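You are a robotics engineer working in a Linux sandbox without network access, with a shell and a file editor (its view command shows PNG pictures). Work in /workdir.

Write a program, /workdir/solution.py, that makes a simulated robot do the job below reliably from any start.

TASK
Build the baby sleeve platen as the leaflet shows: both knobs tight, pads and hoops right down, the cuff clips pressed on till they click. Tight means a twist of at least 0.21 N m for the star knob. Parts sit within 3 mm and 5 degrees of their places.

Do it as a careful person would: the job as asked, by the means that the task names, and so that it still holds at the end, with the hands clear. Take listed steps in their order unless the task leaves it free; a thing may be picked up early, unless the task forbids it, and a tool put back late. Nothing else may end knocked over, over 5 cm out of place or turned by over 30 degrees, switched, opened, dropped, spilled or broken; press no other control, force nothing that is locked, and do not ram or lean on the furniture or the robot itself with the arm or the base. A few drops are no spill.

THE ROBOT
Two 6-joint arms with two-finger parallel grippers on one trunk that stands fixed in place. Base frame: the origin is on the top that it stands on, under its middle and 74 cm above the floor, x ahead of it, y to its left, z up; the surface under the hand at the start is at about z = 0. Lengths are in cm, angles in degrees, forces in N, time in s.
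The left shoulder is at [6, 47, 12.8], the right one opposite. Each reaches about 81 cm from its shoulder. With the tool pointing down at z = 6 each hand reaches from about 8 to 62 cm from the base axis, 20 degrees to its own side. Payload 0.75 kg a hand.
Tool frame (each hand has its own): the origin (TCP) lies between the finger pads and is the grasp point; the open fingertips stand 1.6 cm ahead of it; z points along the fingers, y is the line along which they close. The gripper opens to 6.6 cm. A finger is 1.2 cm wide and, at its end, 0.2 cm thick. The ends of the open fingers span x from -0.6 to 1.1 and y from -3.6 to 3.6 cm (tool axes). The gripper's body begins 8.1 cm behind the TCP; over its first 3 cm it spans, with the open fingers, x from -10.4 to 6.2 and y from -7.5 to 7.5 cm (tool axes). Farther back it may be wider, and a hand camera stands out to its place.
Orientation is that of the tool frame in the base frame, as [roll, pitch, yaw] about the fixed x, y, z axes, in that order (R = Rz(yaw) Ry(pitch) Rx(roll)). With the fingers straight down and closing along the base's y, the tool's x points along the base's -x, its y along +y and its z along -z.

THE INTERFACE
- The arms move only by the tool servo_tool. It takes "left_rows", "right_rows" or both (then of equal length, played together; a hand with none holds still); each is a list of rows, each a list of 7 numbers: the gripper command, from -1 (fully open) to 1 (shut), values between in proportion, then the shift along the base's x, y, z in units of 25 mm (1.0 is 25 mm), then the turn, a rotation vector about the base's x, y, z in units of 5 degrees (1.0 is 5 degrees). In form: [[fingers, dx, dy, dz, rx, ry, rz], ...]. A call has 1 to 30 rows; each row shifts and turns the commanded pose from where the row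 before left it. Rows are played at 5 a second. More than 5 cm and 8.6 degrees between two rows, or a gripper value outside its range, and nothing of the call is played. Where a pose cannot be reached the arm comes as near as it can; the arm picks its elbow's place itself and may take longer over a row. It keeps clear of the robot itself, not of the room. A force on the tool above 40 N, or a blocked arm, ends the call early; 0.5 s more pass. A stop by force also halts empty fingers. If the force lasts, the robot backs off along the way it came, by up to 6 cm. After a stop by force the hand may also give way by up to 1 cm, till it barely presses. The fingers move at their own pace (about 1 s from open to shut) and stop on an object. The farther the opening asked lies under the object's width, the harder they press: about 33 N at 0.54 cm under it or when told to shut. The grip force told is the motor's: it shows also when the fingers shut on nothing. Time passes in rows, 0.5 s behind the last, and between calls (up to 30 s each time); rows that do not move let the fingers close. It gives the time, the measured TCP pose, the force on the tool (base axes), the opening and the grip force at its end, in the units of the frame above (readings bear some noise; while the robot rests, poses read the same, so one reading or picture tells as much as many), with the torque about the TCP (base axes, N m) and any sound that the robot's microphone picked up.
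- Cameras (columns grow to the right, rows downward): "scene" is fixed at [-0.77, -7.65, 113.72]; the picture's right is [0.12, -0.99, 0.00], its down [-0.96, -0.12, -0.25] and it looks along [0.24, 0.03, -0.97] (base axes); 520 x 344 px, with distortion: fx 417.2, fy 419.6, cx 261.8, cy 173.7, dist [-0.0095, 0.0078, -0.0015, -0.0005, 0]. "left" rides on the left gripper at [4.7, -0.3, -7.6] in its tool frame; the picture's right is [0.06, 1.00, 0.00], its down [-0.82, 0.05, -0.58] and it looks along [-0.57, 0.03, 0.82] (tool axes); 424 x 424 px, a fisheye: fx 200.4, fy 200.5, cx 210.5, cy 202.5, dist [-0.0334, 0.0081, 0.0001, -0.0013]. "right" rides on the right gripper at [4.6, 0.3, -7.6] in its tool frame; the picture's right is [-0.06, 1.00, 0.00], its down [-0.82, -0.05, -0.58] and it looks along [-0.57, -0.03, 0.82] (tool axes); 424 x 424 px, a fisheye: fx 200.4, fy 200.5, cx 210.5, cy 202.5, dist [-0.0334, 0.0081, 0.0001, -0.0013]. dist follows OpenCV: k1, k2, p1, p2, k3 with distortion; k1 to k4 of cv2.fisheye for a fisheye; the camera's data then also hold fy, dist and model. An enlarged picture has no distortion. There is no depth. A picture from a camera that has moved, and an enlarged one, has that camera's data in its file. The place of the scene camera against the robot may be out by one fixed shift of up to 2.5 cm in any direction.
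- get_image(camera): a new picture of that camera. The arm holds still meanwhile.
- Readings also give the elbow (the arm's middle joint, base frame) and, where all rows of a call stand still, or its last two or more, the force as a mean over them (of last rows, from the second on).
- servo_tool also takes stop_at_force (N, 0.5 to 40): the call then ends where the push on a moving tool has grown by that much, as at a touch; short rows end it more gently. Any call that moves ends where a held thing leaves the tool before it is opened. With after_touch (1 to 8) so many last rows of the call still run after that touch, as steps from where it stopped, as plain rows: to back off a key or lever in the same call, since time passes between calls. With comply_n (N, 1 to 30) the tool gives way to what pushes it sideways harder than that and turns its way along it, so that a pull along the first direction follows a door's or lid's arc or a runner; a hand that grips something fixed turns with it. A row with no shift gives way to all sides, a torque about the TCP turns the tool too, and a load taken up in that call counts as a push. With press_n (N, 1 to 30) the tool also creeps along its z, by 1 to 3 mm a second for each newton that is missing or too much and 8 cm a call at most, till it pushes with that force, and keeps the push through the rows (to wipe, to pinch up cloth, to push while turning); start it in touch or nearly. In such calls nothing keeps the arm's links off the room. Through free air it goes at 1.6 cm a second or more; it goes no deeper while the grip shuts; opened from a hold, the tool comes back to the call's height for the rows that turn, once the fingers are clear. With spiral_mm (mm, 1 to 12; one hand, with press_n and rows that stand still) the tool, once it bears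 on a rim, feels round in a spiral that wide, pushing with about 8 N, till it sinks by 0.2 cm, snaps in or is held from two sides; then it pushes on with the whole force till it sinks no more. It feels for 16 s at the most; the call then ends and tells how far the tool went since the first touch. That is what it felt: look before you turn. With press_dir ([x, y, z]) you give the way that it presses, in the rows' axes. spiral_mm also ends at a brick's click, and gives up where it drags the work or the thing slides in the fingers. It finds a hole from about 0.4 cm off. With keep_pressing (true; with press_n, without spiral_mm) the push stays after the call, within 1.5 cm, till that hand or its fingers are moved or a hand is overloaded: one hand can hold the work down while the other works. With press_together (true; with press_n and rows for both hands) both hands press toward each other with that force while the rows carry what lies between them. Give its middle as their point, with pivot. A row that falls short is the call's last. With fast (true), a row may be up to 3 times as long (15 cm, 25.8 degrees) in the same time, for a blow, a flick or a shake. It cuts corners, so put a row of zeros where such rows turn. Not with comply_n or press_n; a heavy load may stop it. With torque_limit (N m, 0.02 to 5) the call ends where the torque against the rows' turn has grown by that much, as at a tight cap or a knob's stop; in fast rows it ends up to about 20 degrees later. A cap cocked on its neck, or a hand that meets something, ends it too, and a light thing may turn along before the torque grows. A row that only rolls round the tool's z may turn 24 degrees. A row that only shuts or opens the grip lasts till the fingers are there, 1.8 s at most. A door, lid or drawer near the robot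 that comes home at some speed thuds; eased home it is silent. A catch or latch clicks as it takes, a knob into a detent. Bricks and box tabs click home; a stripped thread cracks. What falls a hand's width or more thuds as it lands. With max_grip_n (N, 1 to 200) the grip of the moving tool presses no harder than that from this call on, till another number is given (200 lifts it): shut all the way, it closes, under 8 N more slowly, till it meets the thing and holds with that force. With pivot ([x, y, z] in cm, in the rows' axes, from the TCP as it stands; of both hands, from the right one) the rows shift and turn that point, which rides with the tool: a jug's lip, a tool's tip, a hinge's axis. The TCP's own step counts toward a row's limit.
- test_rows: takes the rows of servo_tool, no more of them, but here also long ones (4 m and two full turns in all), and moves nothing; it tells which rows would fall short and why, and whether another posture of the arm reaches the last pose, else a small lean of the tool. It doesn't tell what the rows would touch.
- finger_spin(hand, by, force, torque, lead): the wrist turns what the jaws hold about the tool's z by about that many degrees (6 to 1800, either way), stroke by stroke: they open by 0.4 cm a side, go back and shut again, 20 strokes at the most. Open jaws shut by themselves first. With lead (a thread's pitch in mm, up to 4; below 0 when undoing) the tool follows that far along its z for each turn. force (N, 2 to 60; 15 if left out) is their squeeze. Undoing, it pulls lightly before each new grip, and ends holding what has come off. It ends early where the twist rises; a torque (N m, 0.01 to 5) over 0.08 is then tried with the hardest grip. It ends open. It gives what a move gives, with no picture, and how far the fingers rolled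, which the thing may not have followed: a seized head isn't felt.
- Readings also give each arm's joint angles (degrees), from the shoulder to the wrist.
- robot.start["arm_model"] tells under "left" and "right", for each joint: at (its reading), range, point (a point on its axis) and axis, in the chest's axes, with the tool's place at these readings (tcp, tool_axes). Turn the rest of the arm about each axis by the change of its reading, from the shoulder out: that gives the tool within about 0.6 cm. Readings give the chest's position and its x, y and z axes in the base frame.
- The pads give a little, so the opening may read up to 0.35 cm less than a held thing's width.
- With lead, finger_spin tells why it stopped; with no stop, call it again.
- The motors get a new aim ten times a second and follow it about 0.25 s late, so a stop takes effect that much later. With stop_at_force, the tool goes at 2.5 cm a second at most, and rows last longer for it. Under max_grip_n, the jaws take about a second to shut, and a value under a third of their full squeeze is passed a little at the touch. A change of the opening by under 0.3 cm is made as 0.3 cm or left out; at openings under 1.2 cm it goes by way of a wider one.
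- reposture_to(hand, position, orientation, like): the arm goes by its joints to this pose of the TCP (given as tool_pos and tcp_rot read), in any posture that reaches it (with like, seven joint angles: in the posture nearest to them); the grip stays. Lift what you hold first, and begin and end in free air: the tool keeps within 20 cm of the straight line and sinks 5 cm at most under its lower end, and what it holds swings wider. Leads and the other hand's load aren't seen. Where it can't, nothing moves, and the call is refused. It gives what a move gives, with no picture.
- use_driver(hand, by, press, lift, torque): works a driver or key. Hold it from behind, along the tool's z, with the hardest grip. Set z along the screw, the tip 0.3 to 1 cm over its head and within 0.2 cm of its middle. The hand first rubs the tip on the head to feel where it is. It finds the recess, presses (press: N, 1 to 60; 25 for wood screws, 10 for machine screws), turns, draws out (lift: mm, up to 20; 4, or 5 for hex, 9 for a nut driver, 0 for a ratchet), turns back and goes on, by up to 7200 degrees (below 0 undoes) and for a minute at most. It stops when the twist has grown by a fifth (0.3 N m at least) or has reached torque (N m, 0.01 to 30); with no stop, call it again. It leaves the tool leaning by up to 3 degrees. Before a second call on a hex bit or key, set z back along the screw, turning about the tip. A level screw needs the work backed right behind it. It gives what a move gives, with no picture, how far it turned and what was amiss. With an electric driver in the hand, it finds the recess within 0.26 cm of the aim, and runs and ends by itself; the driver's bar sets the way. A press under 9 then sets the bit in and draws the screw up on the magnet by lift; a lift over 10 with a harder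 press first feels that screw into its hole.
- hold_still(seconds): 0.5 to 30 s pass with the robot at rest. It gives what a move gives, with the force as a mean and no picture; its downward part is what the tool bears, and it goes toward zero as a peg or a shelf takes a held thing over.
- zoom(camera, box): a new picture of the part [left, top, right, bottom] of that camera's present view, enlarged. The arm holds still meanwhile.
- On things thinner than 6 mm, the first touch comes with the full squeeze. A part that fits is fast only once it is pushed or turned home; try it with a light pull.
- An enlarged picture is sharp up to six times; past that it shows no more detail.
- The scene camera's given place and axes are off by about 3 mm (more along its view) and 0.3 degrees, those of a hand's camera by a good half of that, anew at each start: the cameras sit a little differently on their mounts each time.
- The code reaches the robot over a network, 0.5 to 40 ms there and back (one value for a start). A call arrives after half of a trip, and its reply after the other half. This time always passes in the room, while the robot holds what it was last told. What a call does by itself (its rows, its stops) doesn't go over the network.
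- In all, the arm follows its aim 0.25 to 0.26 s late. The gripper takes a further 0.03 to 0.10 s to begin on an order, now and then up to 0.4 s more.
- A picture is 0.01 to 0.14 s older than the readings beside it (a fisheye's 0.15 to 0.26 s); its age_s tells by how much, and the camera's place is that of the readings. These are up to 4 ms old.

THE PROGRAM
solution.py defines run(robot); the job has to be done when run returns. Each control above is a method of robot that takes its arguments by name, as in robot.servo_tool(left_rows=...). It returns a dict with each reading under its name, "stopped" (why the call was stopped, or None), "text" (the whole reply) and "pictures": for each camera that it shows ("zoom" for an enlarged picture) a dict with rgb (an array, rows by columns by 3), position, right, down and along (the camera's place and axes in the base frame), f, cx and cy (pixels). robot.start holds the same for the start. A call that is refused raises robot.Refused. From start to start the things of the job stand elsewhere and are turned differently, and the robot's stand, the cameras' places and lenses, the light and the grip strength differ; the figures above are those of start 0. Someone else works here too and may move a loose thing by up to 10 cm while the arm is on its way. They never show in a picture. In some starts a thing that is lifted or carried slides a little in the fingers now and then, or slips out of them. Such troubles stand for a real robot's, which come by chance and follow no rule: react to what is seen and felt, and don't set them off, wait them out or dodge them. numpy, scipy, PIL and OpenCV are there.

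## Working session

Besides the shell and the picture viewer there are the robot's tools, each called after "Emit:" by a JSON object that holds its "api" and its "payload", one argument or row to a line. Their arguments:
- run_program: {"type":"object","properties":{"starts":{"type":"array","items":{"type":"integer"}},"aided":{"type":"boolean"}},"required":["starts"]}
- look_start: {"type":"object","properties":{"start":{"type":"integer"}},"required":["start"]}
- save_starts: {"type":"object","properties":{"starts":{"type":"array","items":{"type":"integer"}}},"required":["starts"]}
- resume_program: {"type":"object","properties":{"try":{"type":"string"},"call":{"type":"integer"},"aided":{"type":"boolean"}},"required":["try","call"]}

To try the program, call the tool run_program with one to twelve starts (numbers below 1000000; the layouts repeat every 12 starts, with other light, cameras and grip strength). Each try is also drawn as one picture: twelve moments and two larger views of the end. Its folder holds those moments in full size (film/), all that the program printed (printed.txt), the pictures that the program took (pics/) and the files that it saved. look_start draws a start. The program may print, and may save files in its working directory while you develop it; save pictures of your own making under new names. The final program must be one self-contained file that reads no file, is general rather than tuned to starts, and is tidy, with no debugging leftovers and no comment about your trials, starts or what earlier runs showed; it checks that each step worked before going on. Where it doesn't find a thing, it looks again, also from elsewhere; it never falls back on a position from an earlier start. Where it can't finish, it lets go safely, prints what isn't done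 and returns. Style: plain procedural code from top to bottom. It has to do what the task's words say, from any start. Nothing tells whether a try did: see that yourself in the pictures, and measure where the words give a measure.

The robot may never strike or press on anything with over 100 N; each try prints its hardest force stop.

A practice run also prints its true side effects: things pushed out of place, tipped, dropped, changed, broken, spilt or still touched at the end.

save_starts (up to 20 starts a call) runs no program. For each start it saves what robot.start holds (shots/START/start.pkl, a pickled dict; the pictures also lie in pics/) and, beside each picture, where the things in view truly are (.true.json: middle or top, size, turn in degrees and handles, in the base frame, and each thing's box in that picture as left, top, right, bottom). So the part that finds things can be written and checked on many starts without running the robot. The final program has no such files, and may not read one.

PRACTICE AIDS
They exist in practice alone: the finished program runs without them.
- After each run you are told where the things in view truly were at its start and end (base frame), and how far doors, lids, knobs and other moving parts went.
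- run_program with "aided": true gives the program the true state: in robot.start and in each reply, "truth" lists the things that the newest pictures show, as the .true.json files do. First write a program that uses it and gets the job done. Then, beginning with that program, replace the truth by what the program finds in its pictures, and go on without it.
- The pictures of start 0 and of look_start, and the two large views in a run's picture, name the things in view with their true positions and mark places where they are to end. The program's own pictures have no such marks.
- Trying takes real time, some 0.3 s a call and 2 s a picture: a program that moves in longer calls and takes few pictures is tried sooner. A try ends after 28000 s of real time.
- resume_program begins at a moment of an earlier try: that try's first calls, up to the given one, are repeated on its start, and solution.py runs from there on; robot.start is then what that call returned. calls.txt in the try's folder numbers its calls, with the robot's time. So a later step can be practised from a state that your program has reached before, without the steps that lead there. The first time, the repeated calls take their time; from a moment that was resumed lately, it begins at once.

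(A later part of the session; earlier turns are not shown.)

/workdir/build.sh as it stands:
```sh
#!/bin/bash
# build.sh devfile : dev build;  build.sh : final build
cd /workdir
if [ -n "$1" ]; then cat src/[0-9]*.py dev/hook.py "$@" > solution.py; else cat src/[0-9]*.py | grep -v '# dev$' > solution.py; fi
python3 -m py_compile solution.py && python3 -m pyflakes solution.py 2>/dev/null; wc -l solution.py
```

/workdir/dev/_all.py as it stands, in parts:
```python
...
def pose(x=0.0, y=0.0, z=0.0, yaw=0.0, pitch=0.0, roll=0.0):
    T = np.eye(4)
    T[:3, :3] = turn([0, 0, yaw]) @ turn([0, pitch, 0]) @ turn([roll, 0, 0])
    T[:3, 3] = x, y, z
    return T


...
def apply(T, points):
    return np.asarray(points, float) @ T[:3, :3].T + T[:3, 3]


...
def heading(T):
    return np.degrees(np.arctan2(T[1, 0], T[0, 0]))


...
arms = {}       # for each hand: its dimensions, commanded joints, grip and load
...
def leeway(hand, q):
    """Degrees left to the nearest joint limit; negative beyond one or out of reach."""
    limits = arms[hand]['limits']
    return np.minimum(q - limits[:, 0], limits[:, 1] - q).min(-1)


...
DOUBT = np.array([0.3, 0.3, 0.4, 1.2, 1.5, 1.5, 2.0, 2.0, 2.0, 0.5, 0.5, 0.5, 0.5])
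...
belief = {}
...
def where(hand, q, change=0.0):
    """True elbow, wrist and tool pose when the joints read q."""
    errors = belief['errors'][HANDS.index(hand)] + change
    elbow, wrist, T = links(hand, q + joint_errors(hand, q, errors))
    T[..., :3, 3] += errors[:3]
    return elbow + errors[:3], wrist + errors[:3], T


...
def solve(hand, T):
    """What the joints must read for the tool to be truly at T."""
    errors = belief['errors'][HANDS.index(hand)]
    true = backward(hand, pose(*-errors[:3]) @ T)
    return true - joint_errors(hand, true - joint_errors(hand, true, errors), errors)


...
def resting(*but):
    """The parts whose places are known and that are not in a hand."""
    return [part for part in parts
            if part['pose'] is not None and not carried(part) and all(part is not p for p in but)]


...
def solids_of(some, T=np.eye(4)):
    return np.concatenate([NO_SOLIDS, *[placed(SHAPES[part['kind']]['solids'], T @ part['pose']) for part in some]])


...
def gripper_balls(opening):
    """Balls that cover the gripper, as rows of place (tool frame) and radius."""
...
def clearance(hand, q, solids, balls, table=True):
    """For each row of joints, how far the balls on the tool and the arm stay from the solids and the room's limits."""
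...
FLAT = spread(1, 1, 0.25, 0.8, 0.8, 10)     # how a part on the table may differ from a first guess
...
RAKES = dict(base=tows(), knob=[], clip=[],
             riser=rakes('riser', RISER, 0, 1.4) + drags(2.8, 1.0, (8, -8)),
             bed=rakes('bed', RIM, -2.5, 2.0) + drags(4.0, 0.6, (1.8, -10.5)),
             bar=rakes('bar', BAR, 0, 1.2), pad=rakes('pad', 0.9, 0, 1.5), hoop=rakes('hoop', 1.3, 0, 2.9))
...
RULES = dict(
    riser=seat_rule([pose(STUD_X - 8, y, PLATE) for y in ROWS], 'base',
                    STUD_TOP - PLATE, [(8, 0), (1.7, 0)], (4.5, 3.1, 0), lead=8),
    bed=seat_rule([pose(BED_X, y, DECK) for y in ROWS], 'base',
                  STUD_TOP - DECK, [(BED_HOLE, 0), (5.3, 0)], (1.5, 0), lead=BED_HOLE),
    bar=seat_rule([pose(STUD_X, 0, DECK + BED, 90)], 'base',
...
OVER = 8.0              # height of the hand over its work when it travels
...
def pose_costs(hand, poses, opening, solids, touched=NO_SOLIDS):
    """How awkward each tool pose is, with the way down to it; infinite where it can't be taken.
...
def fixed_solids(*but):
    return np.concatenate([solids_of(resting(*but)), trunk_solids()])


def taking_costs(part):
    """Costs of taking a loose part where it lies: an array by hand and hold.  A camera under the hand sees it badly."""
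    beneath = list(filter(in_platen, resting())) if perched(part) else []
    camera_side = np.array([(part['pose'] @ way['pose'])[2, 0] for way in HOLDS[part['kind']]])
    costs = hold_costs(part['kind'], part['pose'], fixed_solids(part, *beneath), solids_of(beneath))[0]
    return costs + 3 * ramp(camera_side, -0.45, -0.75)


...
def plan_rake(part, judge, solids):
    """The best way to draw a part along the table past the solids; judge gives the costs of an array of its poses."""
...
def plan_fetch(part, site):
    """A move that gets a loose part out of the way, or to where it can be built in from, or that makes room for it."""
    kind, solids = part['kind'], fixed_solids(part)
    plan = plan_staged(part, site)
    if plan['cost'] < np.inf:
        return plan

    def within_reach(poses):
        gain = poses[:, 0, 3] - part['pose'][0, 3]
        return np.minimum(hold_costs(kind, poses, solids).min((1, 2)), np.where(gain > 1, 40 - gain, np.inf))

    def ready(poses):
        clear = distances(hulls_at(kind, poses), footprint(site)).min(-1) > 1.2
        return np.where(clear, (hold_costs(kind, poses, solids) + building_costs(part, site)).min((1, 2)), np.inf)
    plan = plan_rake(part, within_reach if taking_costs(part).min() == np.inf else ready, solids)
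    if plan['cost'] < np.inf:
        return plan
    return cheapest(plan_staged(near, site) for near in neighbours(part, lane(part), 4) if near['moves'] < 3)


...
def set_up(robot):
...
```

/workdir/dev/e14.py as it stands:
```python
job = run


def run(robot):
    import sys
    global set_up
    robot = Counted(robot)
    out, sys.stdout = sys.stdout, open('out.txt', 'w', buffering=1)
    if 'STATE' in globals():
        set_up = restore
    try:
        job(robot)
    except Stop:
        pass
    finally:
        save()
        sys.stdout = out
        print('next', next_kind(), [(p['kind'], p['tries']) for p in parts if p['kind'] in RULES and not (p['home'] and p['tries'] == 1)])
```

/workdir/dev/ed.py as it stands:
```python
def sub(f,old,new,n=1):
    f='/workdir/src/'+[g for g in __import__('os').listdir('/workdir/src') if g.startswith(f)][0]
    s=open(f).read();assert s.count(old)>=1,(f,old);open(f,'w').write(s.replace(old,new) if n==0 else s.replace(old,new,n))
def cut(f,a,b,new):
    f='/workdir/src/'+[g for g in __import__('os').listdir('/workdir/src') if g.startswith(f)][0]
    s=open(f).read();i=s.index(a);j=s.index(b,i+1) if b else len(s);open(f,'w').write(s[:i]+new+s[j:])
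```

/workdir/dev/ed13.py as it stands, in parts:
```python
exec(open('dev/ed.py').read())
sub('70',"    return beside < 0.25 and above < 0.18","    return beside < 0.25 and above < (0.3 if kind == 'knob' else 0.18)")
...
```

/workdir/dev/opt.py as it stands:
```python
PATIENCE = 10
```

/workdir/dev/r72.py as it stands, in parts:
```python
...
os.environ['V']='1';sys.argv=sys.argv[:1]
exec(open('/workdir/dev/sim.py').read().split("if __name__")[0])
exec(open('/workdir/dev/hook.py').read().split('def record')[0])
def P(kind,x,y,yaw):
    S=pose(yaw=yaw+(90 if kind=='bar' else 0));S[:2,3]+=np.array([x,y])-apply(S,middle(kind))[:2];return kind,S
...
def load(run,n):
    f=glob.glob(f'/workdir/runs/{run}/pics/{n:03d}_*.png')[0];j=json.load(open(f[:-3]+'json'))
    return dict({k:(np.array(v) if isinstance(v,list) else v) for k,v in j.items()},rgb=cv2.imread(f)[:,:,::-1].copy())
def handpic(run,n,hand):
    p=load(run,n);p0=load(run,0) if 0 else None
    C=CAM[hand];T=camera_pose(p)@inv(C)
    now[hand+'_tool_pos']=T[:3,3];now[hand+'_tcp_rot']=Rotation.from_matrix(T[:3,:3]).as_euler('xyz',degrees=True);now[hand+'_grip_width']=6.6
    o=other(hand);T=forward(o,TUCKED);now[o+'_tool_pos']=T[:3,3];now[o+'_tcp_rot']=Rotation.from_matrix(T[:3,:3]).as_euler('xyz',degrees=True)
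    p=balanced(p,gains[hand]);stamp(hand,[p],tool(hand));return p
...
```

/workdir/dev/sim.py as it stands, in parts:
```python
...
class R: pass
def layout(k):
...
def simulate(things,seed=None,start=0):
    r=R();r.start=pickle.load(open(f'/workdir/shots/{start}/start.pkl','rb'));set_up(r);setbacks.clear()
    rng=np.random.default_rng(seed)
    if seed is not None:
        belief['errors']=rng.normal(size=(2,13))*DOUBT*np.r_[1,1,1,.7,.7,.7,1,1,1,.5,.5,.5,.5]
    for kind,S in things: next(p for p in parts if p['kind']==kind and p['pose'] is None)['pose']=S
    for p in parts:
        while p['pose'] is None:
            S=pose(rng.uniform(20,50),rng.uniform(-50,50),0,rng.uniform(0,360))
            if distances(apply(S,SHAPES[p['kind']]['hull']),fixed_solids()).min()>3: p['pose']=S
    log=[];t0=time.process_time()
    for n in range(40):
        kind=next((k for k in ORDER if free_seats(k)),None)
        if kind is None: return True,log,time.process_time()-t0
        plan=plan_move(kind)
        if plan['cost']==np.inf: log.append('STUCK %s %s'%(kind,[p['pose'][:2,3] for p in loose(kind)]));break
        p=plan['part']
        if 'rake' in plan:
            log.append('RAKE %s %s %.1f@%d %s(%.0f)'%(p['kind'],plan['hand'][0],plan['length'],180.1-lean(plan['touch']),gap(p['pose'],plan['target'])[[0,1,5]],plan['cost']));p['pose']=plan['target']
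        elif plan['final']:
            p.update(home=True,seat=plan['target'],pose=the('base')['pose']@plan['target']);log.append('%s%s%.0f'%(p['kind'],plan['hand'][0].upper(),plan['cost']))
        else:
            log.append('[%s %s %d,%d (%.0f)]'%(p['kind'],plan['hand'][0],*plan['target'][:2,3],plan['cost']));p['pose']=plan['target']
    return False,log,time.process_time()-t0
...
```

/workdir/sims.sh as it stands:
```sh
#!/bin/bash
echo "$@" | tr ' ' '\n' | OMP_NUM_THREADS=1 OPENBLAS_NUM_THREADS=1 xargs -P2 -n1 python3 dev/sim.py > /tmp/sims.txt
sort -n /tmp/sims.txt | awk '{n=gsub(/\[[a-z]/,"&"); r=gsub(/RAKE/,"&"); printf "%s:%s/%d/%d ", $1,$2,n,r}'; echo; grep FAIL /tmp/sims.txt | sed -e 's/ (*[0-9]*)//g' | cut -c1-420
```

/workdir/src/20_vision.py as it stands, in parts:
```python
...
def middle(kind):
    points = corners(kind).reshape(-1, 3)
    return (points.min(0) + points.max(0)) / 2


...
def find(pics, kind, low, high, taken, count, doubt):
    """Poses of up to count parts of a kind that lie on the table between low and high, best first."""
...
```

```bash
cd /workdir; python3 - <<'EOF'
exec(open('dev/ed.py').read())
sub('60',"if near['moves'] < 3)","if near['moves'] < 2)")
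s=open('dev/sim.py').read()
s=s.replace("        p=plan['part']\n","        p=plan['part'];p['moves']+=1\n")
open('dev/sim.py','w').write(s)
EOF
cat > dev/k108.py <<'EOF'
import sys;A=sys.argv[1:];sys.argv=sys.argv[:1]
exec(open('/workdir/dev/sim.py').read().split("if __name__")[0])
def setup(k,seed):
    r=R();r.start=pickle.load(open(f'/workdir/shots/{k}/start.pkl','rb'));set_up(r)
    rng=np.random.default_rng(seed)
    belief['errors']=rng.normal(size=(2,13))*DOUBT*np.r_[1,1,1,.7,.7,.7,1,1,1,.5,.5,.5,.5]
    for kind,S in layout(k): next(p for p in parts if p['kind']==kind and p['pose'] is None)['pose']=S
if __name__=='__main__':
  setup(108,108);print(belief['errors'])
  p=[p for p in parts if p['kind']=='riser' and p['pose'][0,3]<10][0];T=p['pose'];solids=fixed_solids(p);hand='right'
  print(T[:3,3],heading(T),arms[hand]['shoulder'],arms[hand]['limits'].T)
  for i,way in enumerate(RAKES['riser'][:11]+RAKES['riser'][10:11]):
    starts = T @ pose(*-way['run_up'] * way['direction']) @ way['touches']
    q=solve(hand,starts);ov=solve(hand,pose(z=OVER)@starts);fr=np.minimum(leeway(hand,q),leeway(hand,ov));j=fr.argmax();b=gripper_balls(way['gape'])
    print(i,(T[:3,:3]@way['direction']).round(1),'free',fr.max().round(1),j,q[j].round(),ov[j].round(),'room',clearance(hand,q[j:j+1],solids,b,table=False),clearance(hand,ov[j:j+1],solids,b),clearance(hand,q[j:j+1],solids_of([p]),b[b[:,3]>.2]),pose_costs(hand,starts,way['gape'],solids,solids_of([p])).min())
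EOF
python3 dev/k108.py
```

```text
[[ 0.9  0.   0.8 -1.   0.7  1.1 -3.8 -0.5  1.4  0.6 -0.1  0.2 -0.1]
 [ 0.3  0.8  0.6 -1.3 -1.3 -1.6 -0.9 -2.8  4.4  0.1  0.6  0.   0.1]]
[  1.6 -26.8   0. ] -70.0 [  6.  -47.   12.8] [[ -50.  -100.    25.   -80.     8.  -171. ]
 [  75.6   66.   174.    80.   122.   171. ]]
0 [0.9 0.3 0. ] free -0.7 9 [ 76.   8. 146.  42.  71.  22.] [ 76.  -7. 141.  39.  86.  34.] room [0.5] [3.3] [0.5] inf
1 [0.9 0.3 0. ] free -3.0 9 [ 79.  10. 143.  43.  71.  23.] [ 79.  -4. 138.  40.  86.  36.] room [1.6] [4.2] [0.6] inf
2 [0.9 0.3 0. ] free -4.6 9 [ 80.  11. 140.  44.  71.  25.] [ 80.  -2. 136.  41.  85.  37.] room [2.5] [5.3] [0.6] inf
3 [0.9 0.3 0. ] free 1.9 9 [ 74.   6. 149.  40.  71.  20.] [ 74. -10. 144.  37.  88.  33.] room [-1.2] [2.5] [-1.2] inf
4 [0.9 0.3 0. ] free 4.1 9 [ 71.   5. 151.  39.  71.  18.] [ 71. -12. 146.  36.  89.  31.] room [-2.2] [2.4] [-2.2] inf
5 [-0.9 -0.3  0. ] free -20.1 0 [ 96. -12. 149.   1.  50.  70.] [ 96. -23. 139.   1.  70.  70.] room [0.9] [3.4] [0.9] inf
6 [-0.9 -0.3  0. ] free -18.6 0 [ 94. -16. 152.   1.  50.  69.] [ 94. -27. 141.   1.  71.  69.] room [-0.3] [2.2] [-0.3] inf
7 [-0.9 -0.3  0. ] free -17.2 0 [ 93. -19. 154.   1.  51.  67.] [ 93. -30. 143.   1.  72.  67.] room [-1.1] [1.6] [-1.1] inf
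8 [-0.9 -0.3  0. ] free -21.3 0 [ 97.  -9. 145.   1.  50.  71.] [ 97. -19. 136.   1.  69.  71.] room [2.6] [4.8] [2.6] inf
9 [-0.9 -0.3  0. ] free -22.1 0 [ 98.  -6. 143.   1.  50.  72.] [ 98. -17. 134.   1.  69.  72.] room [2.6] [5.7] [2.6] inf
10 [ 0.3 -0.9  0. ] free -4.9 3 [ 54. -67. 179.  31.  60. -76.] [ 54. -73. 164.  27.  79. -65.] room [-5.2] [-6.1] [-5.2] inf
11 [ 0.3 -0.9  0. ] free -4.9 3 [ 54. -67. 179.  31.  60. -76.] [ 54. -73. 164.  27.  79. -65.] room [-5.2] [-6.1] [-5.2] inf
```

```bash
cd /workdir; cat > dev/errs.py <<'EOF'
import pickle,glob,numpy as np
np.set_printoptions(suppress=True,precision=1,linewidth=200)
E={}
for f in sorted(glob.glob('/workdir/runs/0[45][0-9]_*/log.pkl')):
    k=int(f.split('start')[1].split('/')[0])
    if k in E: continue
    L=pickle.load(open(f,'rb'));E[k]=L['belief']['errors'].copy();del L
    E[k][:,:2]-=E[k][:,:2].mean(0)
pickle.dump(E,open('/workdir/dev/errs.pkl','wb'))
A=np.array(list(E.values()));print(len(A));print(A.mean(0));print(A.std(0));print(A[:,:,3].T)
EOF
python3 dev/errs.py
cat > dev/reachable.py <<'EOF'
import sys;B=sys.argv[1:];__name__='x'
exec(open('/workdir/dev/k108.py').read())
E=pickle.load(open('/workdir/dev/errs.pkl','rb'));E=list(E.values())
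for k in map(int,B):
    setup(k,0);fails={}
    for p in parts:
        if p['kind'] not in RULES or p['pose'] is None or apply(p['pose'],middle(p['kind']))[0]>14:continue
        res=[];t0=time.process_time()
        for e in E+[e[::-1]*[1,-1,1,-1,1,1,-1,1,-1,1,1,1,1] for e in E]:
            belief['errors']=e
            if taking_costs(p).min()<np.inf:res.append('t');continue
            solids=fixed_solids(p)
            pl=plan_rake(p,lambda poses:np.where(poses[:,0,3]-p['pose'][0,3]>1,40-(poses[:,0,3]-p['pose'][0,3]),np.inf),solids)
            res.append('r' if pl['cost']<np.inf else 'X')
        print(k,p['kind'],apply(p['pose'],middle(p['kind']))[:2],round(heading(p['pose'])),''.join(res),'%.0fs'%(time.process_time()-t0),flush=True)
EOF
export OMP_NUM_THREADS=1 OPENBLAS_NUM_THREADS=1; (python3 dev/reachable.py 0 2 4 6 8 10 > /tmp/a.txt & python3 dev/reachable.py 1 3 5 7 9 11 > /tmp/b.txt; wait); cat /tmp/a.txt /tmp/b.txt
```

```text
34
[[ 0.   0.   0.  -0.2  0.1 -0.3  0.4  0.5  0.1 -0.  -0.   0.   0. ]
 [-0.  -0.   0.1 -0.2  0.   0.   0.5  0.   0.3 -0.  -0.   0.  -0. ]]
[[0.4 0.1 0.1 0.5 0.3 0.3 1.7 1.8 2.7 0.1 0.1 0.1 0.1]
 [0.4 0.1 0.1 0.5 0.3 0.3 1.7 1.2 2.6 0.1 0.1 0.2 0.1]]
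[[-0.1 -0.5 -0.1  0.3 -0.7 -0.3  0.  -0.4  0.5  0.3  0.3 -0.3 -1.   0.3  0.2  0.5 -0.4 -0.1 -1.8 -0.2  0.3  0.  -0.4  0.2 -1.8 -0.6 -0.7 -0.5  0.2 -0.1  0.1 -0.4  0.4  0.2]
 [ 0.1  0.   0.3  0.5 -0.2 -0.6  0.  -0.7 -0.9  0.2 -0.1  0.  -0.4 -1.3  0.2  0.1  0.1  0.5 -0.7  0.6 -1.3 -0.5 -0.1  0.5 -0.4 -0.2  0.  -0.7  0.5 -0.6  0.1 -0.3 -0.9  0.6]]
0 riser [  1.6 -26.8] -70 rrrrrrrrrrrrrrrrrrrrrrrrrrrrrrrrrrrrrrrrrrrrrrrrrrrrrrrrrrrrrrrrrrrr 9s
2 riser [  4.2 -25.4] -106 rrrrrrrrrrrrrrrrrrrrrrrrrrrrrrrrrrrrrrrrrrrrrrrrrrrrrrrrrrrrrrrrrrrr 12s
4 bed [ 3.3 22.7] 114 rrrrrrrrrrrrrrrrrrrrrrrrrrrrrrrrrrrrrrrrrrrrrrrrrrrrrrrrrrrrrrrrrrrr 14s
4 bed [  9.3 -28.1] -52 rrrrrrrrrrrrrrrrrrrrrrrrrrrrrrrrrrrrrrrrrrrrrrrrrrrrrrrrrrrrrrrrrrrr 16s
6 bed [10.6 29.5] 156 tttttttttttttttttttttttttttttttttttttttttttttttttttttttttttttttttttt 8s
6 bed [ 12.2 -29.9] 175 tttttttttttttttttttttttttttttttttttttttttttttttttttttttttttttttttttt 9s
8 bed [ 8.2 28.6] -130 ttrttttttrtrttrtrtttttrttttttttttttrtttttttttttttttttttttttttttttrtt 11s
8 bed [ 11.6 -23.9] 116 rrrtrrrrrrrrrrrrrtrrrrrtrrrrtrrrrtrrtrrrrrrtrtrrtrtrtrrrtrtrrrrrrrrr 18s
10 bed [  3.7 -22.8] 75 rrrrrrrrrrrrrrrrrrrrrrrrrrrrrrrrrrrrrrrrrrrrrrrrrrrrrrrrrrrrrrrrrrrr 13s
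10 riser [ 9.1 18.9] 88 rrrrrrrrrrrrrrrrrrrrrrrrrrrrrrrrrrrrrrrrrrrrrrrrrrrrrrrrrrrrrrrrrrrr 16s
1 bed [11.1 29.4] 175 tttttttttttttttttttttttttttttttttttttttttttttttttttttttttttttttttttt 8s
1 bed [ 11.4 -26.4] 122 rrrrrrrrrrrrrrrrrrrrrrrrrrrrrrrrrrrrrrrrrrrrrrrrrrrrrrrrrrrrrrrrrrrr 20s
3 bed [  7.8 -22.2] 109 tttttttttttttttttttttttttttttttttttttttttttttttttttttttttttttttttttt 8s
5 bed [12.8 26.9] 57 tttttttttttttttttttttttttttttttttttttttttttttttttttttttttttttttttttt 8s
7 bed [ 13.5 -27.3] -51 tttttttttttttttttttttttttttttttttttttttttttttttttttttttttttttttttttt 8s
7 riser [ 7.  26.5] 112 rrrrrrrrrrrrrrrrrrrrrrrrrrrrrrrrrrrrrrrrrrrrrrrrrrrrrrrrrrrrrrrrrrrr 13s
9 bed [ 8.3 29.1] 19 tttttttttttttttttttttttttttttttttttttttttttttttttttttttttttttttttttt 8s
9 bed [  6.7 -21.9] -107 rrrrrrrrrrrrrrrrrrrrrrrrrrrrrrrrrrrrrrrrrrrrrrrrrrrrrrrrrrrrrrrrrrrr 15s
9 riser [9.3 5.1] -92 rrrrrrrrrrrrrrrrrrrrrrrrrrrrrrrrrrrrrrrrrrrrrrrrrrrrrrrrrrrrrrrrrrrr 17s
```

```bash
cd /workdir; ./sims.sh 0 1 2 3 4 5 6 7 8 9 10 11; sort -n /tmp/sims.txt | sed -e 's/riser[LR].*//' | cut -c1-300
```

```text
0:OK/8/2 1:OK/7/2 2:OK/2/1 3:OK/4/1 4:OK/5/2 5:OK/5/0 6:OK/8/1 7:OK/8/2 8:OK/4/1 9:OK/4/2 10:OK/5/2 11:OK/8/1 
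0 OK 97s [bed l 15,24 (14)] [pad r 33,-24 (14)] RAKE base l 7.5@0 [6.2 4.1 3. ](10) RAKE riser r 6.0@48 [ 4.5  2.3 30.4](10) 
1 OK 88s [riser l 27,42 (12)] [pad l 36,39 (14)] RAKE base l 11.0@0 [  6.7   7.2 -19.6](9) RAKE bed r 7.5@30 [  6.3   3.6 -31.1](5) 
2 OK 20s RAKE riser r 7.5@42 [  5.1  -2.3 -33.8](8) 
3 OK 38s RAKE pad r 2.5@15 [-2.5 -0.1  0. ](8) 
4 OK 43s RAKE bed l 11.0@42 [ 7.4  4.  36.2](15) [bed l 51,48 (15)] RAKE bed r 4.5@30 [ 4.   2.8 20.8](6) 
5 OK 37s [pad l 39,48 (16)] 
6 OK 107s [riser r 24,-48 (12)] [bar r 45,-48 (16)] [pad r 51,-39 (15)] RAKE base r 11.0@0 [ 5.8 -9.3  4.4](10) 
7 OK 79s [pad r 21,-24 (14)] RAKE base l 9.0@0 [  7.3   4.6 -12.5](10) RAKE riser l 4.5@30 [ 3.4  1.6 22.8](7) 
8 OK 34s [pad l 27,48 (13)] RAKE bed r 3.5@30 [3.1 1.5 0. ](3) 
9 OK 36s RAKE riser l 2.5@42 [  1.9   0.  -11.3](11) RAKE bed r 6.0@42 [  4.5  -1.1 -19.8](10) [bed r 36,-48 (17)] 
10 OK 39s [bed l 27,42 (13)] RAKE riser l 6.0@30 [ 6.  -0.2  0. ](5) RAKE bed r 6.0@42 [  5.7  -1.4 -24.9](16) 
11 OK 101s [riser l 33,36 (14)] [bed l 21,36 (13)] [pad r 27,-45 (15)] [pad r 18,-24 (16)] RAKE base l 11.0@40 [7.3 8.2 4.4](10) 
```

```bash
cd /workdir; cat > dev/r72b.py <<'EOF'
exec(open('/workdir/dev/r72.py').read().split('for p in parts:print')[0])
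pads=[p for p in parts if p['kind']=='pad'];pads[0]['pose']=P('pad',15,-30,90)[1]
rs=[p for p in parts if p['kind']=='riser'];rs[1]['pose']=None
p=handpic('058_start72',895,'right')
print(find([p],'riser',np.array([-7,-47]),np.array([43,3]),solids_of(resting()),1,FLAT))
EOF
python3 dev/r72b.py
```

```text
  find riser [  6.3 -24.7   1.4] 1 -43 0.98 162 0.61 0.94
  find riser [  9.3 -27.5   1.3] 0 138 0.72 102 0.65 0.84
  find riser [  2.1 -20.9   1.3] 0 138 0.56 107 0.32 1.0
[array([[  0.74,   0.68,   0.01,   6.26],
       [ -0.68,   0.74,  -0.  , -24.65],
       [ -0.01,  -0.01,   1.  ,  -0.13],
       [  0.  ,   0.  ,   0.  ,   1.  ]])]
```

```bash
cd /workdir; rm -rf dev/src_ctx13b; cp -r src dev/src_ctx13b; ./build.sh dev/opt.py dev/e14.py; df -h /workdir | tail -1; du -sh runs
```

```text
2768 solution.py
/dev/vda        252G   18G   64G  22% /
16G	runs
```

Emit:
{"api": "run_program", "payload": {
  "starts": [74,75,76,77,78,79,84,83]
}}

```text
start 74: the program ran to its end; ended at 1603 s after 1014 calls; force stops 0; side effects: none; picture: runs/060_start74/film.png
truly, at the start (base frame, cm): platen base middle [23.8, -4.0, 3.2], turned -88.0 degrees; bed riser middle [28.8, 20.1, 1.5], turned -87.0 degrees; sleeve bed middle [15.2, 24.6, 0.8], turned 57.0 degrees; bed pad middle [37.2, 1.1, 0.5], turned -92.0 degrees; small hoop middle [46.9, 16.3, 0.7], turned -86.0 degrees; bed riser middle [4.2, -25.4, 1.5], turned -106.0 degrees; sleeve bed middle [22.7, -34.1, 0.8], turned -102.0 degrees; bed pad middle [42.9, -21.4, 0.5], turned -125.0 degrees; small hoop middle [52.2, -38.2, 0.7], turned -166.0 degrees; bridge bar middle [43.8, -2.4, 0.5], turned 4.0 degrees; cuff clip middle [33.2, 39.0, 1.4], turned -116.0 degrees; star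 knob middle [43.5, 35.5, 1.2], turned 16.0 degrees; cuff clip middle [34.4, -42.0, 0.8], turned 95.0 degrees; star knob middle [40.8, -55.0, 1.2], turned 36.0 degrees; leaflet middle [66.6, -2.6, 13.3], turned -90.0 degrees
truly, at the end (base frame, cm): platen base middle [23.8, -4.0, 3.2], turned -88.0 degrees; bed riser middle [19.3, -4.4, 2.5], turned -88.0 degrees; sleeve bed middle [28.1, -0.4, 4.8], turned -87.0 degrees; bed pad middle [33.8, 6.1, 0.5], turned -95.0 degrees; small hoop middle [46.9, 16.3, 0.7], turned -86.0 degrees; bed riser middle [28.3, -4.1, 2.5], turned -88.0 degrees; sleeve bed middle [19.2, -0.8, 4.8], turned -88.0 degrees; bed pad middle [27.9, 4.0, 5.7], turned -87.0 degrees; small hoop middle [52.2, -38.2, 0.7], turned -166.0 degrees; bridge bar middle [24.2, -12.2, 4.9], turned 92.0 degrees; cuff clip middle [33.2, 39.0, 1.4], turned -116.0 degrees; star knob middle [28.6, -12.1, 6.6], turned -14.0 degrees; cuff clip middle [34.4, -42.0, 0.8], turned 95.0 degrees; star knob middle [19.6, -12.5, 6.6], turned -17.0 degrees
next pad [('hoop', 0), ('hoop', 0), ('pad', 0), ('clip', 0), ('clip', 0)]

start 75: the program ran to its end; ended at 2192 s after 1464 calls; force stops 0; side effects: none; picture: runs/060_start75/film.png
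truly, at the start (base frame, cm): platen base middle [23.4, 2.1, 3.2], turned -7.0 degrees; bed riser middle [31.5, 22.1, 1.5], turned -91.0 degrees; sleeve bed middle [17.5, 29.7, 0.8], turned -103.0 degrees; bed pad middle [41.4, 2.3, 0.5], turned -67.0 degrees; small hoop middle [40.2, 28.1, 0.7], turned -99.0 degrees; bed riser middle [27.5, -27.9, 1.5], turned -82.0 degrees; sleeve bed middle [7.8, -22.2, 0.8], turned 109.0 degrees; bed pad middle [51.6, -11.4, 0.5], turned 92.0 degrees; small hoop middle [43.3, -26.3, 0.7], turned -12.0 degrees; bridge bar middle [49.1, 5.1, 0.5], turned 173.0 degrees; cuff clip middle [29.0, 40.4, 0.8], turned 53.0 degrees; star knob middle [33.4, 47.1, 1.2], turned -167.0 degrees; cuff clip middle [21.7, -46.4, 0.8], turned 156.0 degrees; star knob middle [41.4, -37.4, 1.2], turned 0.0 degrees; leaflet middle [65.7, -7.2, 13.3], turned -92.0 degrees
truly, at the end (base frame, cm): platen base middle [23.3, 2.1, 3.2], turned -7.0 degrees; bed riser middle [24.1, 6.6, 2.5], turned -7.0 degrees; sleeve bed middle [20.5, 7.0, 4.8], turned -7.0 degrees; bed pad middle [16.1, 7.5, 5.7], turned 174.0 degrees; small hoop middle [16.1, 7.6, 5.1], turned 173.0 degrees; bed riser middle [23.0, -2.4, 2.5], turned -7.0 degrees; sleeve bed middle [19.4, -2.0, 4.8], turned -7.0 degrees; bed pad middle [15.0, -1.5, 5.7], turned 173.0 degrees; small hoop middle [15.0, -1.5, 5.1], turned 173.0 degrees; bridge bar middle [31.4, 1.1, 4.9], turned 173.0 degrees; cuff clip middle [28.3, 6.1, 5.8], turned 173.0 degrees; star knob middle [32.0, 5.6, 6.6], turned -150.0 degrees; cuff clip middle [27.2, -2.9, 5.8], turned -7.0 degrees; star knob middle [31.0, -3.3, 6.6], turned -4.0 degrees
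next None []

start 76: the program ran to its end; ended at 2710 s after 1708 calls; force stops 0; side effects: none; picture: runs/060_start76/film.png
truly, at the start (base frame, cm): platen base middle [23.4, 5.0, 3.2], turned -86.0 degrees; bed riser middle [46.5, 32.6, 1.5], turned -106.0 degrees; sleeve bed middle [3.3, 22.7, 0.8], turned 114.0 degrees; bed pad middle [48.6, 12.5, 0.5], turned -97.0 degrees; small hoop middle [29.4, 34.6, 0.7], turned -102.0 degrees; bed riser middle [29.2, -22.9, 1.5], turned -85.0 degrees; sleeve bed middle [9.3, -28.1, 0.8], turned -52.0 degrees; bed pad middle [45.6, -15.2, 0.5], turned 86.0 degrees; small hoop middle [36.1, -20.9, 0.7], turned -91.0 degrees; bridge bar middle [38.5, 16.5, 0.5], turned -178.0 degrees; cuff clip middle [25.2, 48.1, 0.8], turned 64.0 degrees; star knob middle [41.7, 46.6, 1.2], turned 174.0 degrees; cuff clip middle [25.2, -41.6, 0.8], turned 157.0 degrees; star knob middle [60.3, -28.0, 1.2], turned -18.0 degrees; leaflet middle [65.1, 3.5, 13.3], turned -92.0 degrees
truly, at the end (base frame, cm): platen base middle [23.5, 5.0, 3.2], turned -86.0 degrees; bed riser middle [19.0, 4.4, 2.5], turned -86.0 degrees; sleeve bed middle [18.7, 8.0, 4.8], turned -86.0 degrees; bed pad middle [18.4, 12.3, 5.7], turned -86.0 degrees; small hoop middle [18.4, 12.3, 5.1], turned -86.0 degrees; bed riser middle [28.0, 5.1, 2.5], turned -86.0 degrees; sleeve bed middle [27.7, 8.7, 4.8], turned -86.0 degrees; bed pad middle [27.4, 13.0, 5.7], turned 94.0 degrees; small hoop middle [27.4, 13.0, 5.1], turned -86.0 degrees; bridge bar middle [24.0, -3.2, 4.9], turned 94.0 degrees; cuff clip middle [28.2, 0.8, 5.8], turned -86.0 degrees; star knob middle [28.5, -3.0, 6.5], turned 100.0 degrees; cuff clip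 middle [19.2, 0.1, 5.8], turned -86.0 degrees; star knob middle [19.5, -3.6, 6.5], turned -177.0 degrees
next None []

start 77: the program ran to its end; ended at 2374 s after 1552 calls; force stops 0; side effects: none; picture: runs/060_start77/film.png
truly, at the start (base frame, cm): platen base middle [25.5, 1.7, 3.2], turned -90.0 degrees; bed riser middle [30.7, 29.5, 1.5], turned -100.0 degrees; sleeve bed middle [12.8, 26.9, 0.8], turned 57.0 degrees; bed pad middle [36.5, 8.6, 0.5], turned -89.0 degrees; small hoop middle [49.6, 29.8, 0.7], turned 84.0 degrees; bed riser middle [29.6, -20.3, 1.5], turned -96.0 degrees; sleeve bed middle [20.0, -24.3, 0.8], turned -92.0 degrees; bed pad middle [45.2, -7.7, 0.5], turned 55.0 degrees; small hoop middle [45.2, -26.1, 0.7], turned 179.0 degrees; bridge bar middle [45.6, 8.9, 0.5], turned -29.0 degrees; cuff clip middle [23.2, 50.2, 0.8], turned -135.0 degrees; star knob middle [33.2, 43.9, 1.2], turned -3.0 degrees; cuff clip middle [30.7, -34.4, 0.8], turned 153.0 degrees; star knob middle [39.1, -39.4, 1.2], turned 10.0 degrees; leaflet middle [65.8, -4.2, 13.3], turned -92.0 degrees
truly, at the end (base frame, cm): platen base middle [25.5, 1.7, 3.2], turned -90.0 degrees; bed riser middle [21.0, 1.4, 2.5], turned -90.0 degrees; sleeve bed middle [20.9, 5.1, 4.8], turned -90.0 degrees; bed pad middle [29.9, 9.5, 5.7], turned 90.0 degrees; small hoop middle [20.9, 9.5, 5.1], turned 90.0 degrees; bed riser middle [29.9, 1.5, 2.5], turned -90.0 degrees; sleeve bed middle [29.9, 5.1, 4.8], turned -90.0 degrees; bed pad middle [21.0, 9.6, 5.7], turned 90.0 degrees; small hoop middle [30.0, 9.5, 5.1], turned -90.0 degrees; bridge bar middle [25.4, -6.5, 4.9], turned 90.0 degrees; cuff clip middle [20.9, -2.8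, 5.8], turned 90.0 degrees; star knob middle [20.9, -6.5, 6.5], turned -108.0 degrees; cuff clip middle [29.9, -2.8, 5.8], turned -90.0 degrees; star knob middle [29.9, -6.6, 6.5], turned -179.0 degrees
next None [('bar', 2)]

start 78: the program ran to its end; ended at 2671 s after 1791 calls; force stops 0; side effects: none; picture: runs/060_start78/film.png
truly, at the start (base frame, cm): platen base middle [21.4, -6.2, 3.2], turned 2.0 degrees; bed riser middle [22.7, 9.1, 1.5], turned -152.0 degrees; sleeve bed middle [10.6, 29.5, 0.8], turned 156.0 degrees; bed pad middle [39.4, 8.0, 0.5], turned -84.0 degrees; small hoop middle [45.7, 25.1, 0.7], turned 170.0 degrees; bed riser middle [29.8, -26.8, 1.5], turned -90.0 degrees; sleeve bed middle [12.2, -29.9, 0.8], turned 175.0 degrees; bed pad middle [45.4, -17.4, 0.5], turned 7.0 degrees; small hoop middle [39.2, -32.5, 0.7], turned 68.0 degrees; bridge bar middle [41.5, -8.8, 0.5], turned -116.0 degrees; cuff clip middle [32.2, 43.6, 0.8], turned 17.0 degrees; star knob middle [32.6, 32.2, 1.2], turned -65.0 degrees; cuff clip middle [28.2, -40.5, 0.8], turned -71.0 degrees; star knob middle [35.4, -45.4, 1.2], turned 59.0 degrees
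truly, at the end (base frame, cm): platen base middle [26.7, -15.9, 3.2], turned 12.0 degrees; bed riser middle [26.1, -11.5, 2.5], turned 12.0 degrees; sleeve bed middle [22.5, -12.1, 4.8], turned 12.0 degrees; bed pad middle [18.1, -13.1, 5.7], turned 12.0 degrees; small hoop middle [18.1, -13.0, 5.1], turned -168.0 degrees; bed riser middle [27.9, -20.3, 2.5], turned 12.0 degrees; sleeve bed middle [24.4, -21.0, 4.8], turned 12.0 degrees; bed pad middle [20.1, -22.0, 5.7], turned 12.0 degrees; small hoop middle [20.1, -22.0, 5.1], turned 12.0 degrees; bridge bar middle [34.9, -14.1, 4.9], turned -168.0 degrees; cuff clip middle [30.2, -10.5, 5.8], turned 11.0 degrees; star knob middle [33.9, -9.8, 6.5], turned -149.0 degrees; cuff clip middle [32.1, -19.4, 5.8], turned -168.0 degrees; star knob middle [35.7, -18.6, 6.5], turned -4.0 degrees
next None []

start 79: the program ran to its end; ended at 2635 s after 1793 calls; force stops 1, the hardest at 40 N; side effects: none; picture: runs/060_start79/film.png
truly, at the start (base frame, cm): platen base middle [19.6, 2.0, 3.2], turned 122.0 degrees; bed riser middle [7.0, 26.5, 1.5], turned 112.0 degrees; sleeve bed middle [22.9, 31.8, 0.8], turned -93.0 degrees; bed pad middle [42.9, 14.0, 0.5], turned -87.0 degrees; small hoop middle [38.7, 33.7, 0.7], turned -146.0 degrees; bed riser middle [44.5, -25.6, 1.5], turned -83.0 degrees; sleeve bed middle [13.5, -27.3, 0.8], turned -51.0 degrees; bed pad middle [36.1, -5.4, 0.5], turned -90.0 degrees; small hoop middle [33.3, -23.3, 0.7], turned -91.0 degrees; bridge bar middle [44.6, -7.4, 0.5], turned -22.0 degrees; cuff clip middle [47.2, 51.3, 0.8], turned -61.0 degrees; star knob middle [34.4, 49.3, 1.2], turned -142.0 degrees; cuff clip middle [27.8, -41.4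, 0.8], turned 177.0 degrees; star knob middle [46.1, -41.4, 1.2], turned 158.0 degrees; folded teal shirt middle [36.2, 99.7, 6.5], turned -90.0 degrees; folded teal shirt middle [37.4, 98.8, 3.9], turned -89.0 degrees
truly, at the end (base frame, cm): platen base middle [27.2, 5.4, 3.2], turned 106.0 degrees; bed riser middle [31.5, 6.9, 2.5], turned 106.0 degrees; sleeve bed middle [32.4, 3.4, 4.8], turned 106.0 degrees; bed pad middle [25.0, -3.3, 5.7], turned 106.0 degrees; small hoop middle [25.0, -3.3, 5.1], turned -74.0 degrees; bed riser middle [22.8, 4.4, 2.5], turned 106.0 degrees; sleeve bed middle [23.8, 0.9, 4.8], turned 106.0 degrees; bed pad middle [33.6, -0.9, 5.8], turned 106.0 degrees; small hoop middle [33.5, -0.9, 5.1], turned -74.0 degrees; bridge bar middle [24.9, 13.2, 4.9], turned -74.0 degrees; cuff clip middle [21.6, 8.5, 5.8], turned -74.0 degrees; star knob middle [20.6, 12.1, 6.5], turned 14.0 degrees; cuff clip middle [30.2, 11.0, 5.8], turned -74.0 degrees; star knob middle [29.2, 14.5, 6.5], turned 162.0 degrees
next None []

start 84: the program ran to its end; ended at 3153 s after 2039 calls; force stops 0; side effects: none; picture: runs/060_start84/film.png
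truly, at the start (base frame, cm): platen base middle [20.5, -1.9, 3.2], turned 94.0 degrees; bed riser middle [28.1, 26.2, 1.5], turned -87.0 degrees; sleeve bed middle [18.5, 25.5, 0.8], turned -81.0 degrees; bed pad middle [44.2, 3.2, 0.5], turned -171.0 degrees; small hoop middle [44.4, 30.7, 0.7], turned 171.0 degrees; bed riser middle [1.6, -26.8, 1.5], turned -70.0 degrees; sleeve bed middle [23.1, -33.6, 0.8], turned -85.0 degrees; bed pad middle [34.9, -15.5, 0.5], turned -100.0 degrees; small hoop middle [38.7, -35.5, 0.7], turned 175.0 degrees; bridge bar middle [42.7, -18.2, 0.5], turned -180.0 degrees; cuff clip middle [34.6, 42.1, 0.8], turned -172.0 degrees; star knob middle [46.5, 46.5, 1.2], turned -146.0 degrees; cuff clip middle [38.8, -48.4, 0.8], turned -112.0 degrees; star knob middle [44.9, -48.5, 1.2], turned -3.0 degrees; folded teal shirt middle [36.2, 89.7, 6.5], turned -90.0 degrees
truly, at the end (base frame, cm): platen base middle [27.4, -2.9, 3.2], turned 83.0 degrees; bed riser middle [31.9, -3.2, 2.5], turned 83.0 degrees; sleeve bed middle [31.4, -6.7, 4.8], turned 83.0 degrees; bed pad middle [21.9, -10.1, 5.7], turned 83.0 degrees; small hoop middle [21.9, -10.1, 5.1], turned 83.0 degrees; sleeve bed middle [22.5, -5.7, 4.8], turned 83.0 degrees; bed pad middle [30.8, -11.1, 5.7], turned 83.0 degrees; small hoop middle [36.2, -14.9, 4.5], turned -41.0 degrees; bridge bar middle [28.4, 5.3, 4.9], turned 83.0 degrees; cuff clip middle [34.6, 42.1, 0.8], turned -172.0 degrees; star knob middle [23.9, 5.9, 6.5], turned -148.0 degrees; cuff clip middle [38.8, -48.4, 0.8], turned -112.0 degrees; star knob middle [32.8, 4.8, 6.5], turned -6.0 degrees
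next hoop [('hoop', 0), ('hoop', 2), ('clip', 0), ('clip', 0)]

start 83: the program ran to its end; ended at 3057 s after 1876 calls; force stops 0; side effects: none; picture: runs/060_start83/film.png
truly, at the start (base frame, cm): platen base middle [17.3, 3.1, 3.2], turned 108.0 degrees; bed riser middle [29.7, 29.1, 1.5], turned -84.0 degrees; sleeve bed middle [20.4, 31.9, 0.8], turned -99.0 degrees; bed pad middle [32.0, 2.2, 0.5], turned -86.0 degrees; small hoop middle [42.5, 29.8, 0.7], turned -145.0 degrees; bed riser middle [45.4, -15.2, 1.5], turned -76.0 degrees; sleeve bed middle [50.3, -41.1, 0.8], turned -97.0 degrees; bed pad middle [38.0, -6.8, 0.5], turned -90.0 degrees; small hoop middle [31.0, -24.7, 0.7], turned -88.0 degrees; bridge bar middle [46.7, 4.8, 0.5], turned -141.0 degrees; cuff clip middle [42.8, 46.8, 0.8], turned -92.0 degrees; star knob middle [31.5, 42.9, 1.2], turned 140.0 degrees; cuff clip middle [14.1, -36.0, 0.8], turned 34.0 degrees; star knob middle [37.5, -49.8, 1.2], turned 32.0 degrees; leaflet middle [65.7, 4.9, 13.3], turned -89.0 degrees
truly, at the end (base frame, cm): platen base middle [23.1, 4.9, 3.2], turned 103.0 degrees; bed riser middle [18.7, 4.1, 2.5], turned 103.0 degrees; sleeve bed middle [28.2, 2.7, 4.8], turned 103.0 degrees; bed pad middle [29.2, -1.5, 5.7], turned -77.0 degrees; small hoop middle [29.2, -1.6, 5.1], turned -78.0 degrees; bed riser middle [27.5, 6.2, 2.5], turned 103.0 degrees; sleeve bed middle [19.6, 0.6, 4.8], turned 103.0 degrees; bed pad middle [20.5, -3.7, 5.7], turned 103.0 degrees; small hoop middle [20.5, -3.7, 5.1], turned -77.0 degrees; bridge bar middle [21.3, 12.9, 4.9], turned 103.0 degrees; cuff clip middle [26.5, 10.4, 5.8], turned 103.0 degrees; star knob middle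 [25.7, 14.0, 6.5], turned 171.0 degrees; cuff clip middle [17.8, 8.3, 5.8], turned 103.0 degrees; star knob middle [16.9, 11.9, 6.6], turned 102.0 degrees
next None []
```

```bash
cd /workdir; grep -n "Trying\|^PLAN" runs/060_start74/out.txt | tail -22 | cut -c1-170; echo; grep -n "Trying\|^PLAN" runs/060_start84/out.txt | tail -32 | cut -c1-170; for k in 75 76 77 78 79 83; do echo $k; grep -n "Trying" runs/060_start$k/out.txt | cut -c1-130; done
```

```text
120:PLAN riser right rake None [ 10.6 -28.4   0. ] 8.5 t 111.6
168:PLAN riser right 16 True [0.2 4.5 1. ] 6.8 t 149.3
281:PLAN riser left 2 True [ 0.2 -4.5  1. ] 7.7 t 280.9
394:PLAN bed left 7 True [-3.4  4.5  4. ] 3.5 t 391.6
492:PLAN bed right 9 True [-3.4 -4.5  4. ] 5.6 t 506.5
618:PLAN bar right 8 True [8.2 0.  4.4] 6.0 t 722.6
713:PLAN knob right 0 True [ 8.2 -4.5  5.4] 3.2 t 810.7
851:PLAN knob left 19 False [ 39. -12.   0.] 18.6 t 1126.5
903:PLAN knob right 0 True [8.2 4.5 5.4] 3.7 t 1173.2
1044:PLAN pad right 0 True [-7.8  4.5  5.2] 4.3 t 1498.7
1134:PLAN pad left 9 True [-7.8 -4.5  5.2] 5.9 t 1576.4
1156:Trying again: the pad is not where it was
1159:Trying again: can't find a way to go on with the pad
1162:Trying again: can't find a way to go on with the pad

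114:PLAN pad right 0 False [ 33. -48.   0.] 14.1 t 92.6
162:PLAN base right rake None [29.1 -3.2  0. ] 10.2 t 151.4
208:PLAN riser right rake None [  7.6 -24.9   0. ] 8.9 t 220.1
255:PLAN riser left 7 True [ 0.2 -4.5  1. ] 3.6 t 262.7
366:PLAN riser right 9 True [0.2 4.5 1. ] 4.7 t 382.5
476:PLAN bed right 7 True [-3.4  4.5  4. ] 3.0 t 529.1
572:PLAN bed left 9 True [-3.4 -4.5  4. ] 4.8 t 655.5
670:PLAN bar right 8 True [8.2 0.  4.4] 7.1 t 767.8
768:PLAN knob left 0 True [8.2 4.5 5.4] 3.6 t 863.0
916:PLAN knob right 9 False [48. 12.  0.] 22.7 t 1202.9
967:PLAN knob left 0 True [ 8.2 -4.5  5.4] 4.3 t 1252.1
1126:PLAN pad right 7 True [-7.8 -4.5  5.2] 3.1 t 1674.0
1217:PLAN pad left 8 True [-7.8  4.5  5.2] 7.5 t 1758.4
1421:Trying again: the pad won't go onto its seat
1438:PLAN pad left 2 True [-7.8  4.5  5.2] 6.5 t 2212.7
1588:PLAN hoop right 7 True [-7.8 -4.5  4.4] 3.3 t 2519.5
1622:Trying again: stopped in row 30 (right hand): the held thing left the tool; the commanded pose is now the measured one
1710:PLAN hoop left 9 True [-7.8  4.5  4.4] 8.9 t 2658.2
1797:PLAN hoop right ('fasten', 5) None [0. 0. 0.] 1.6 t 2752.2
1857:PLAN hoop left 4 True [-7.8 -4.5  4.4] 8.4 t 2796.2
1866:Trying again: the hoop is not where it was
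2003:Trying again: can't find a way to go on with the hoop
2142:Trying again: can't find a way to go on with the hoop
75
392:Trying again: the bed is not where it was
76
1517:Trying again: the clip is not where it was
77
78
79
192:Trying again: the base won't slide
266:Trying again: the riser is not where it was
1879:Trying again: stopped in row 4 (left hand): the force on the tool passed its limit at 40 N (the readings are from after the s
83
292:Trying again: the bed is not where it was
380:Trying again: the base won't slide
592:Trying again: out of reach
1747:Trying again: the hoop is not where it was
```

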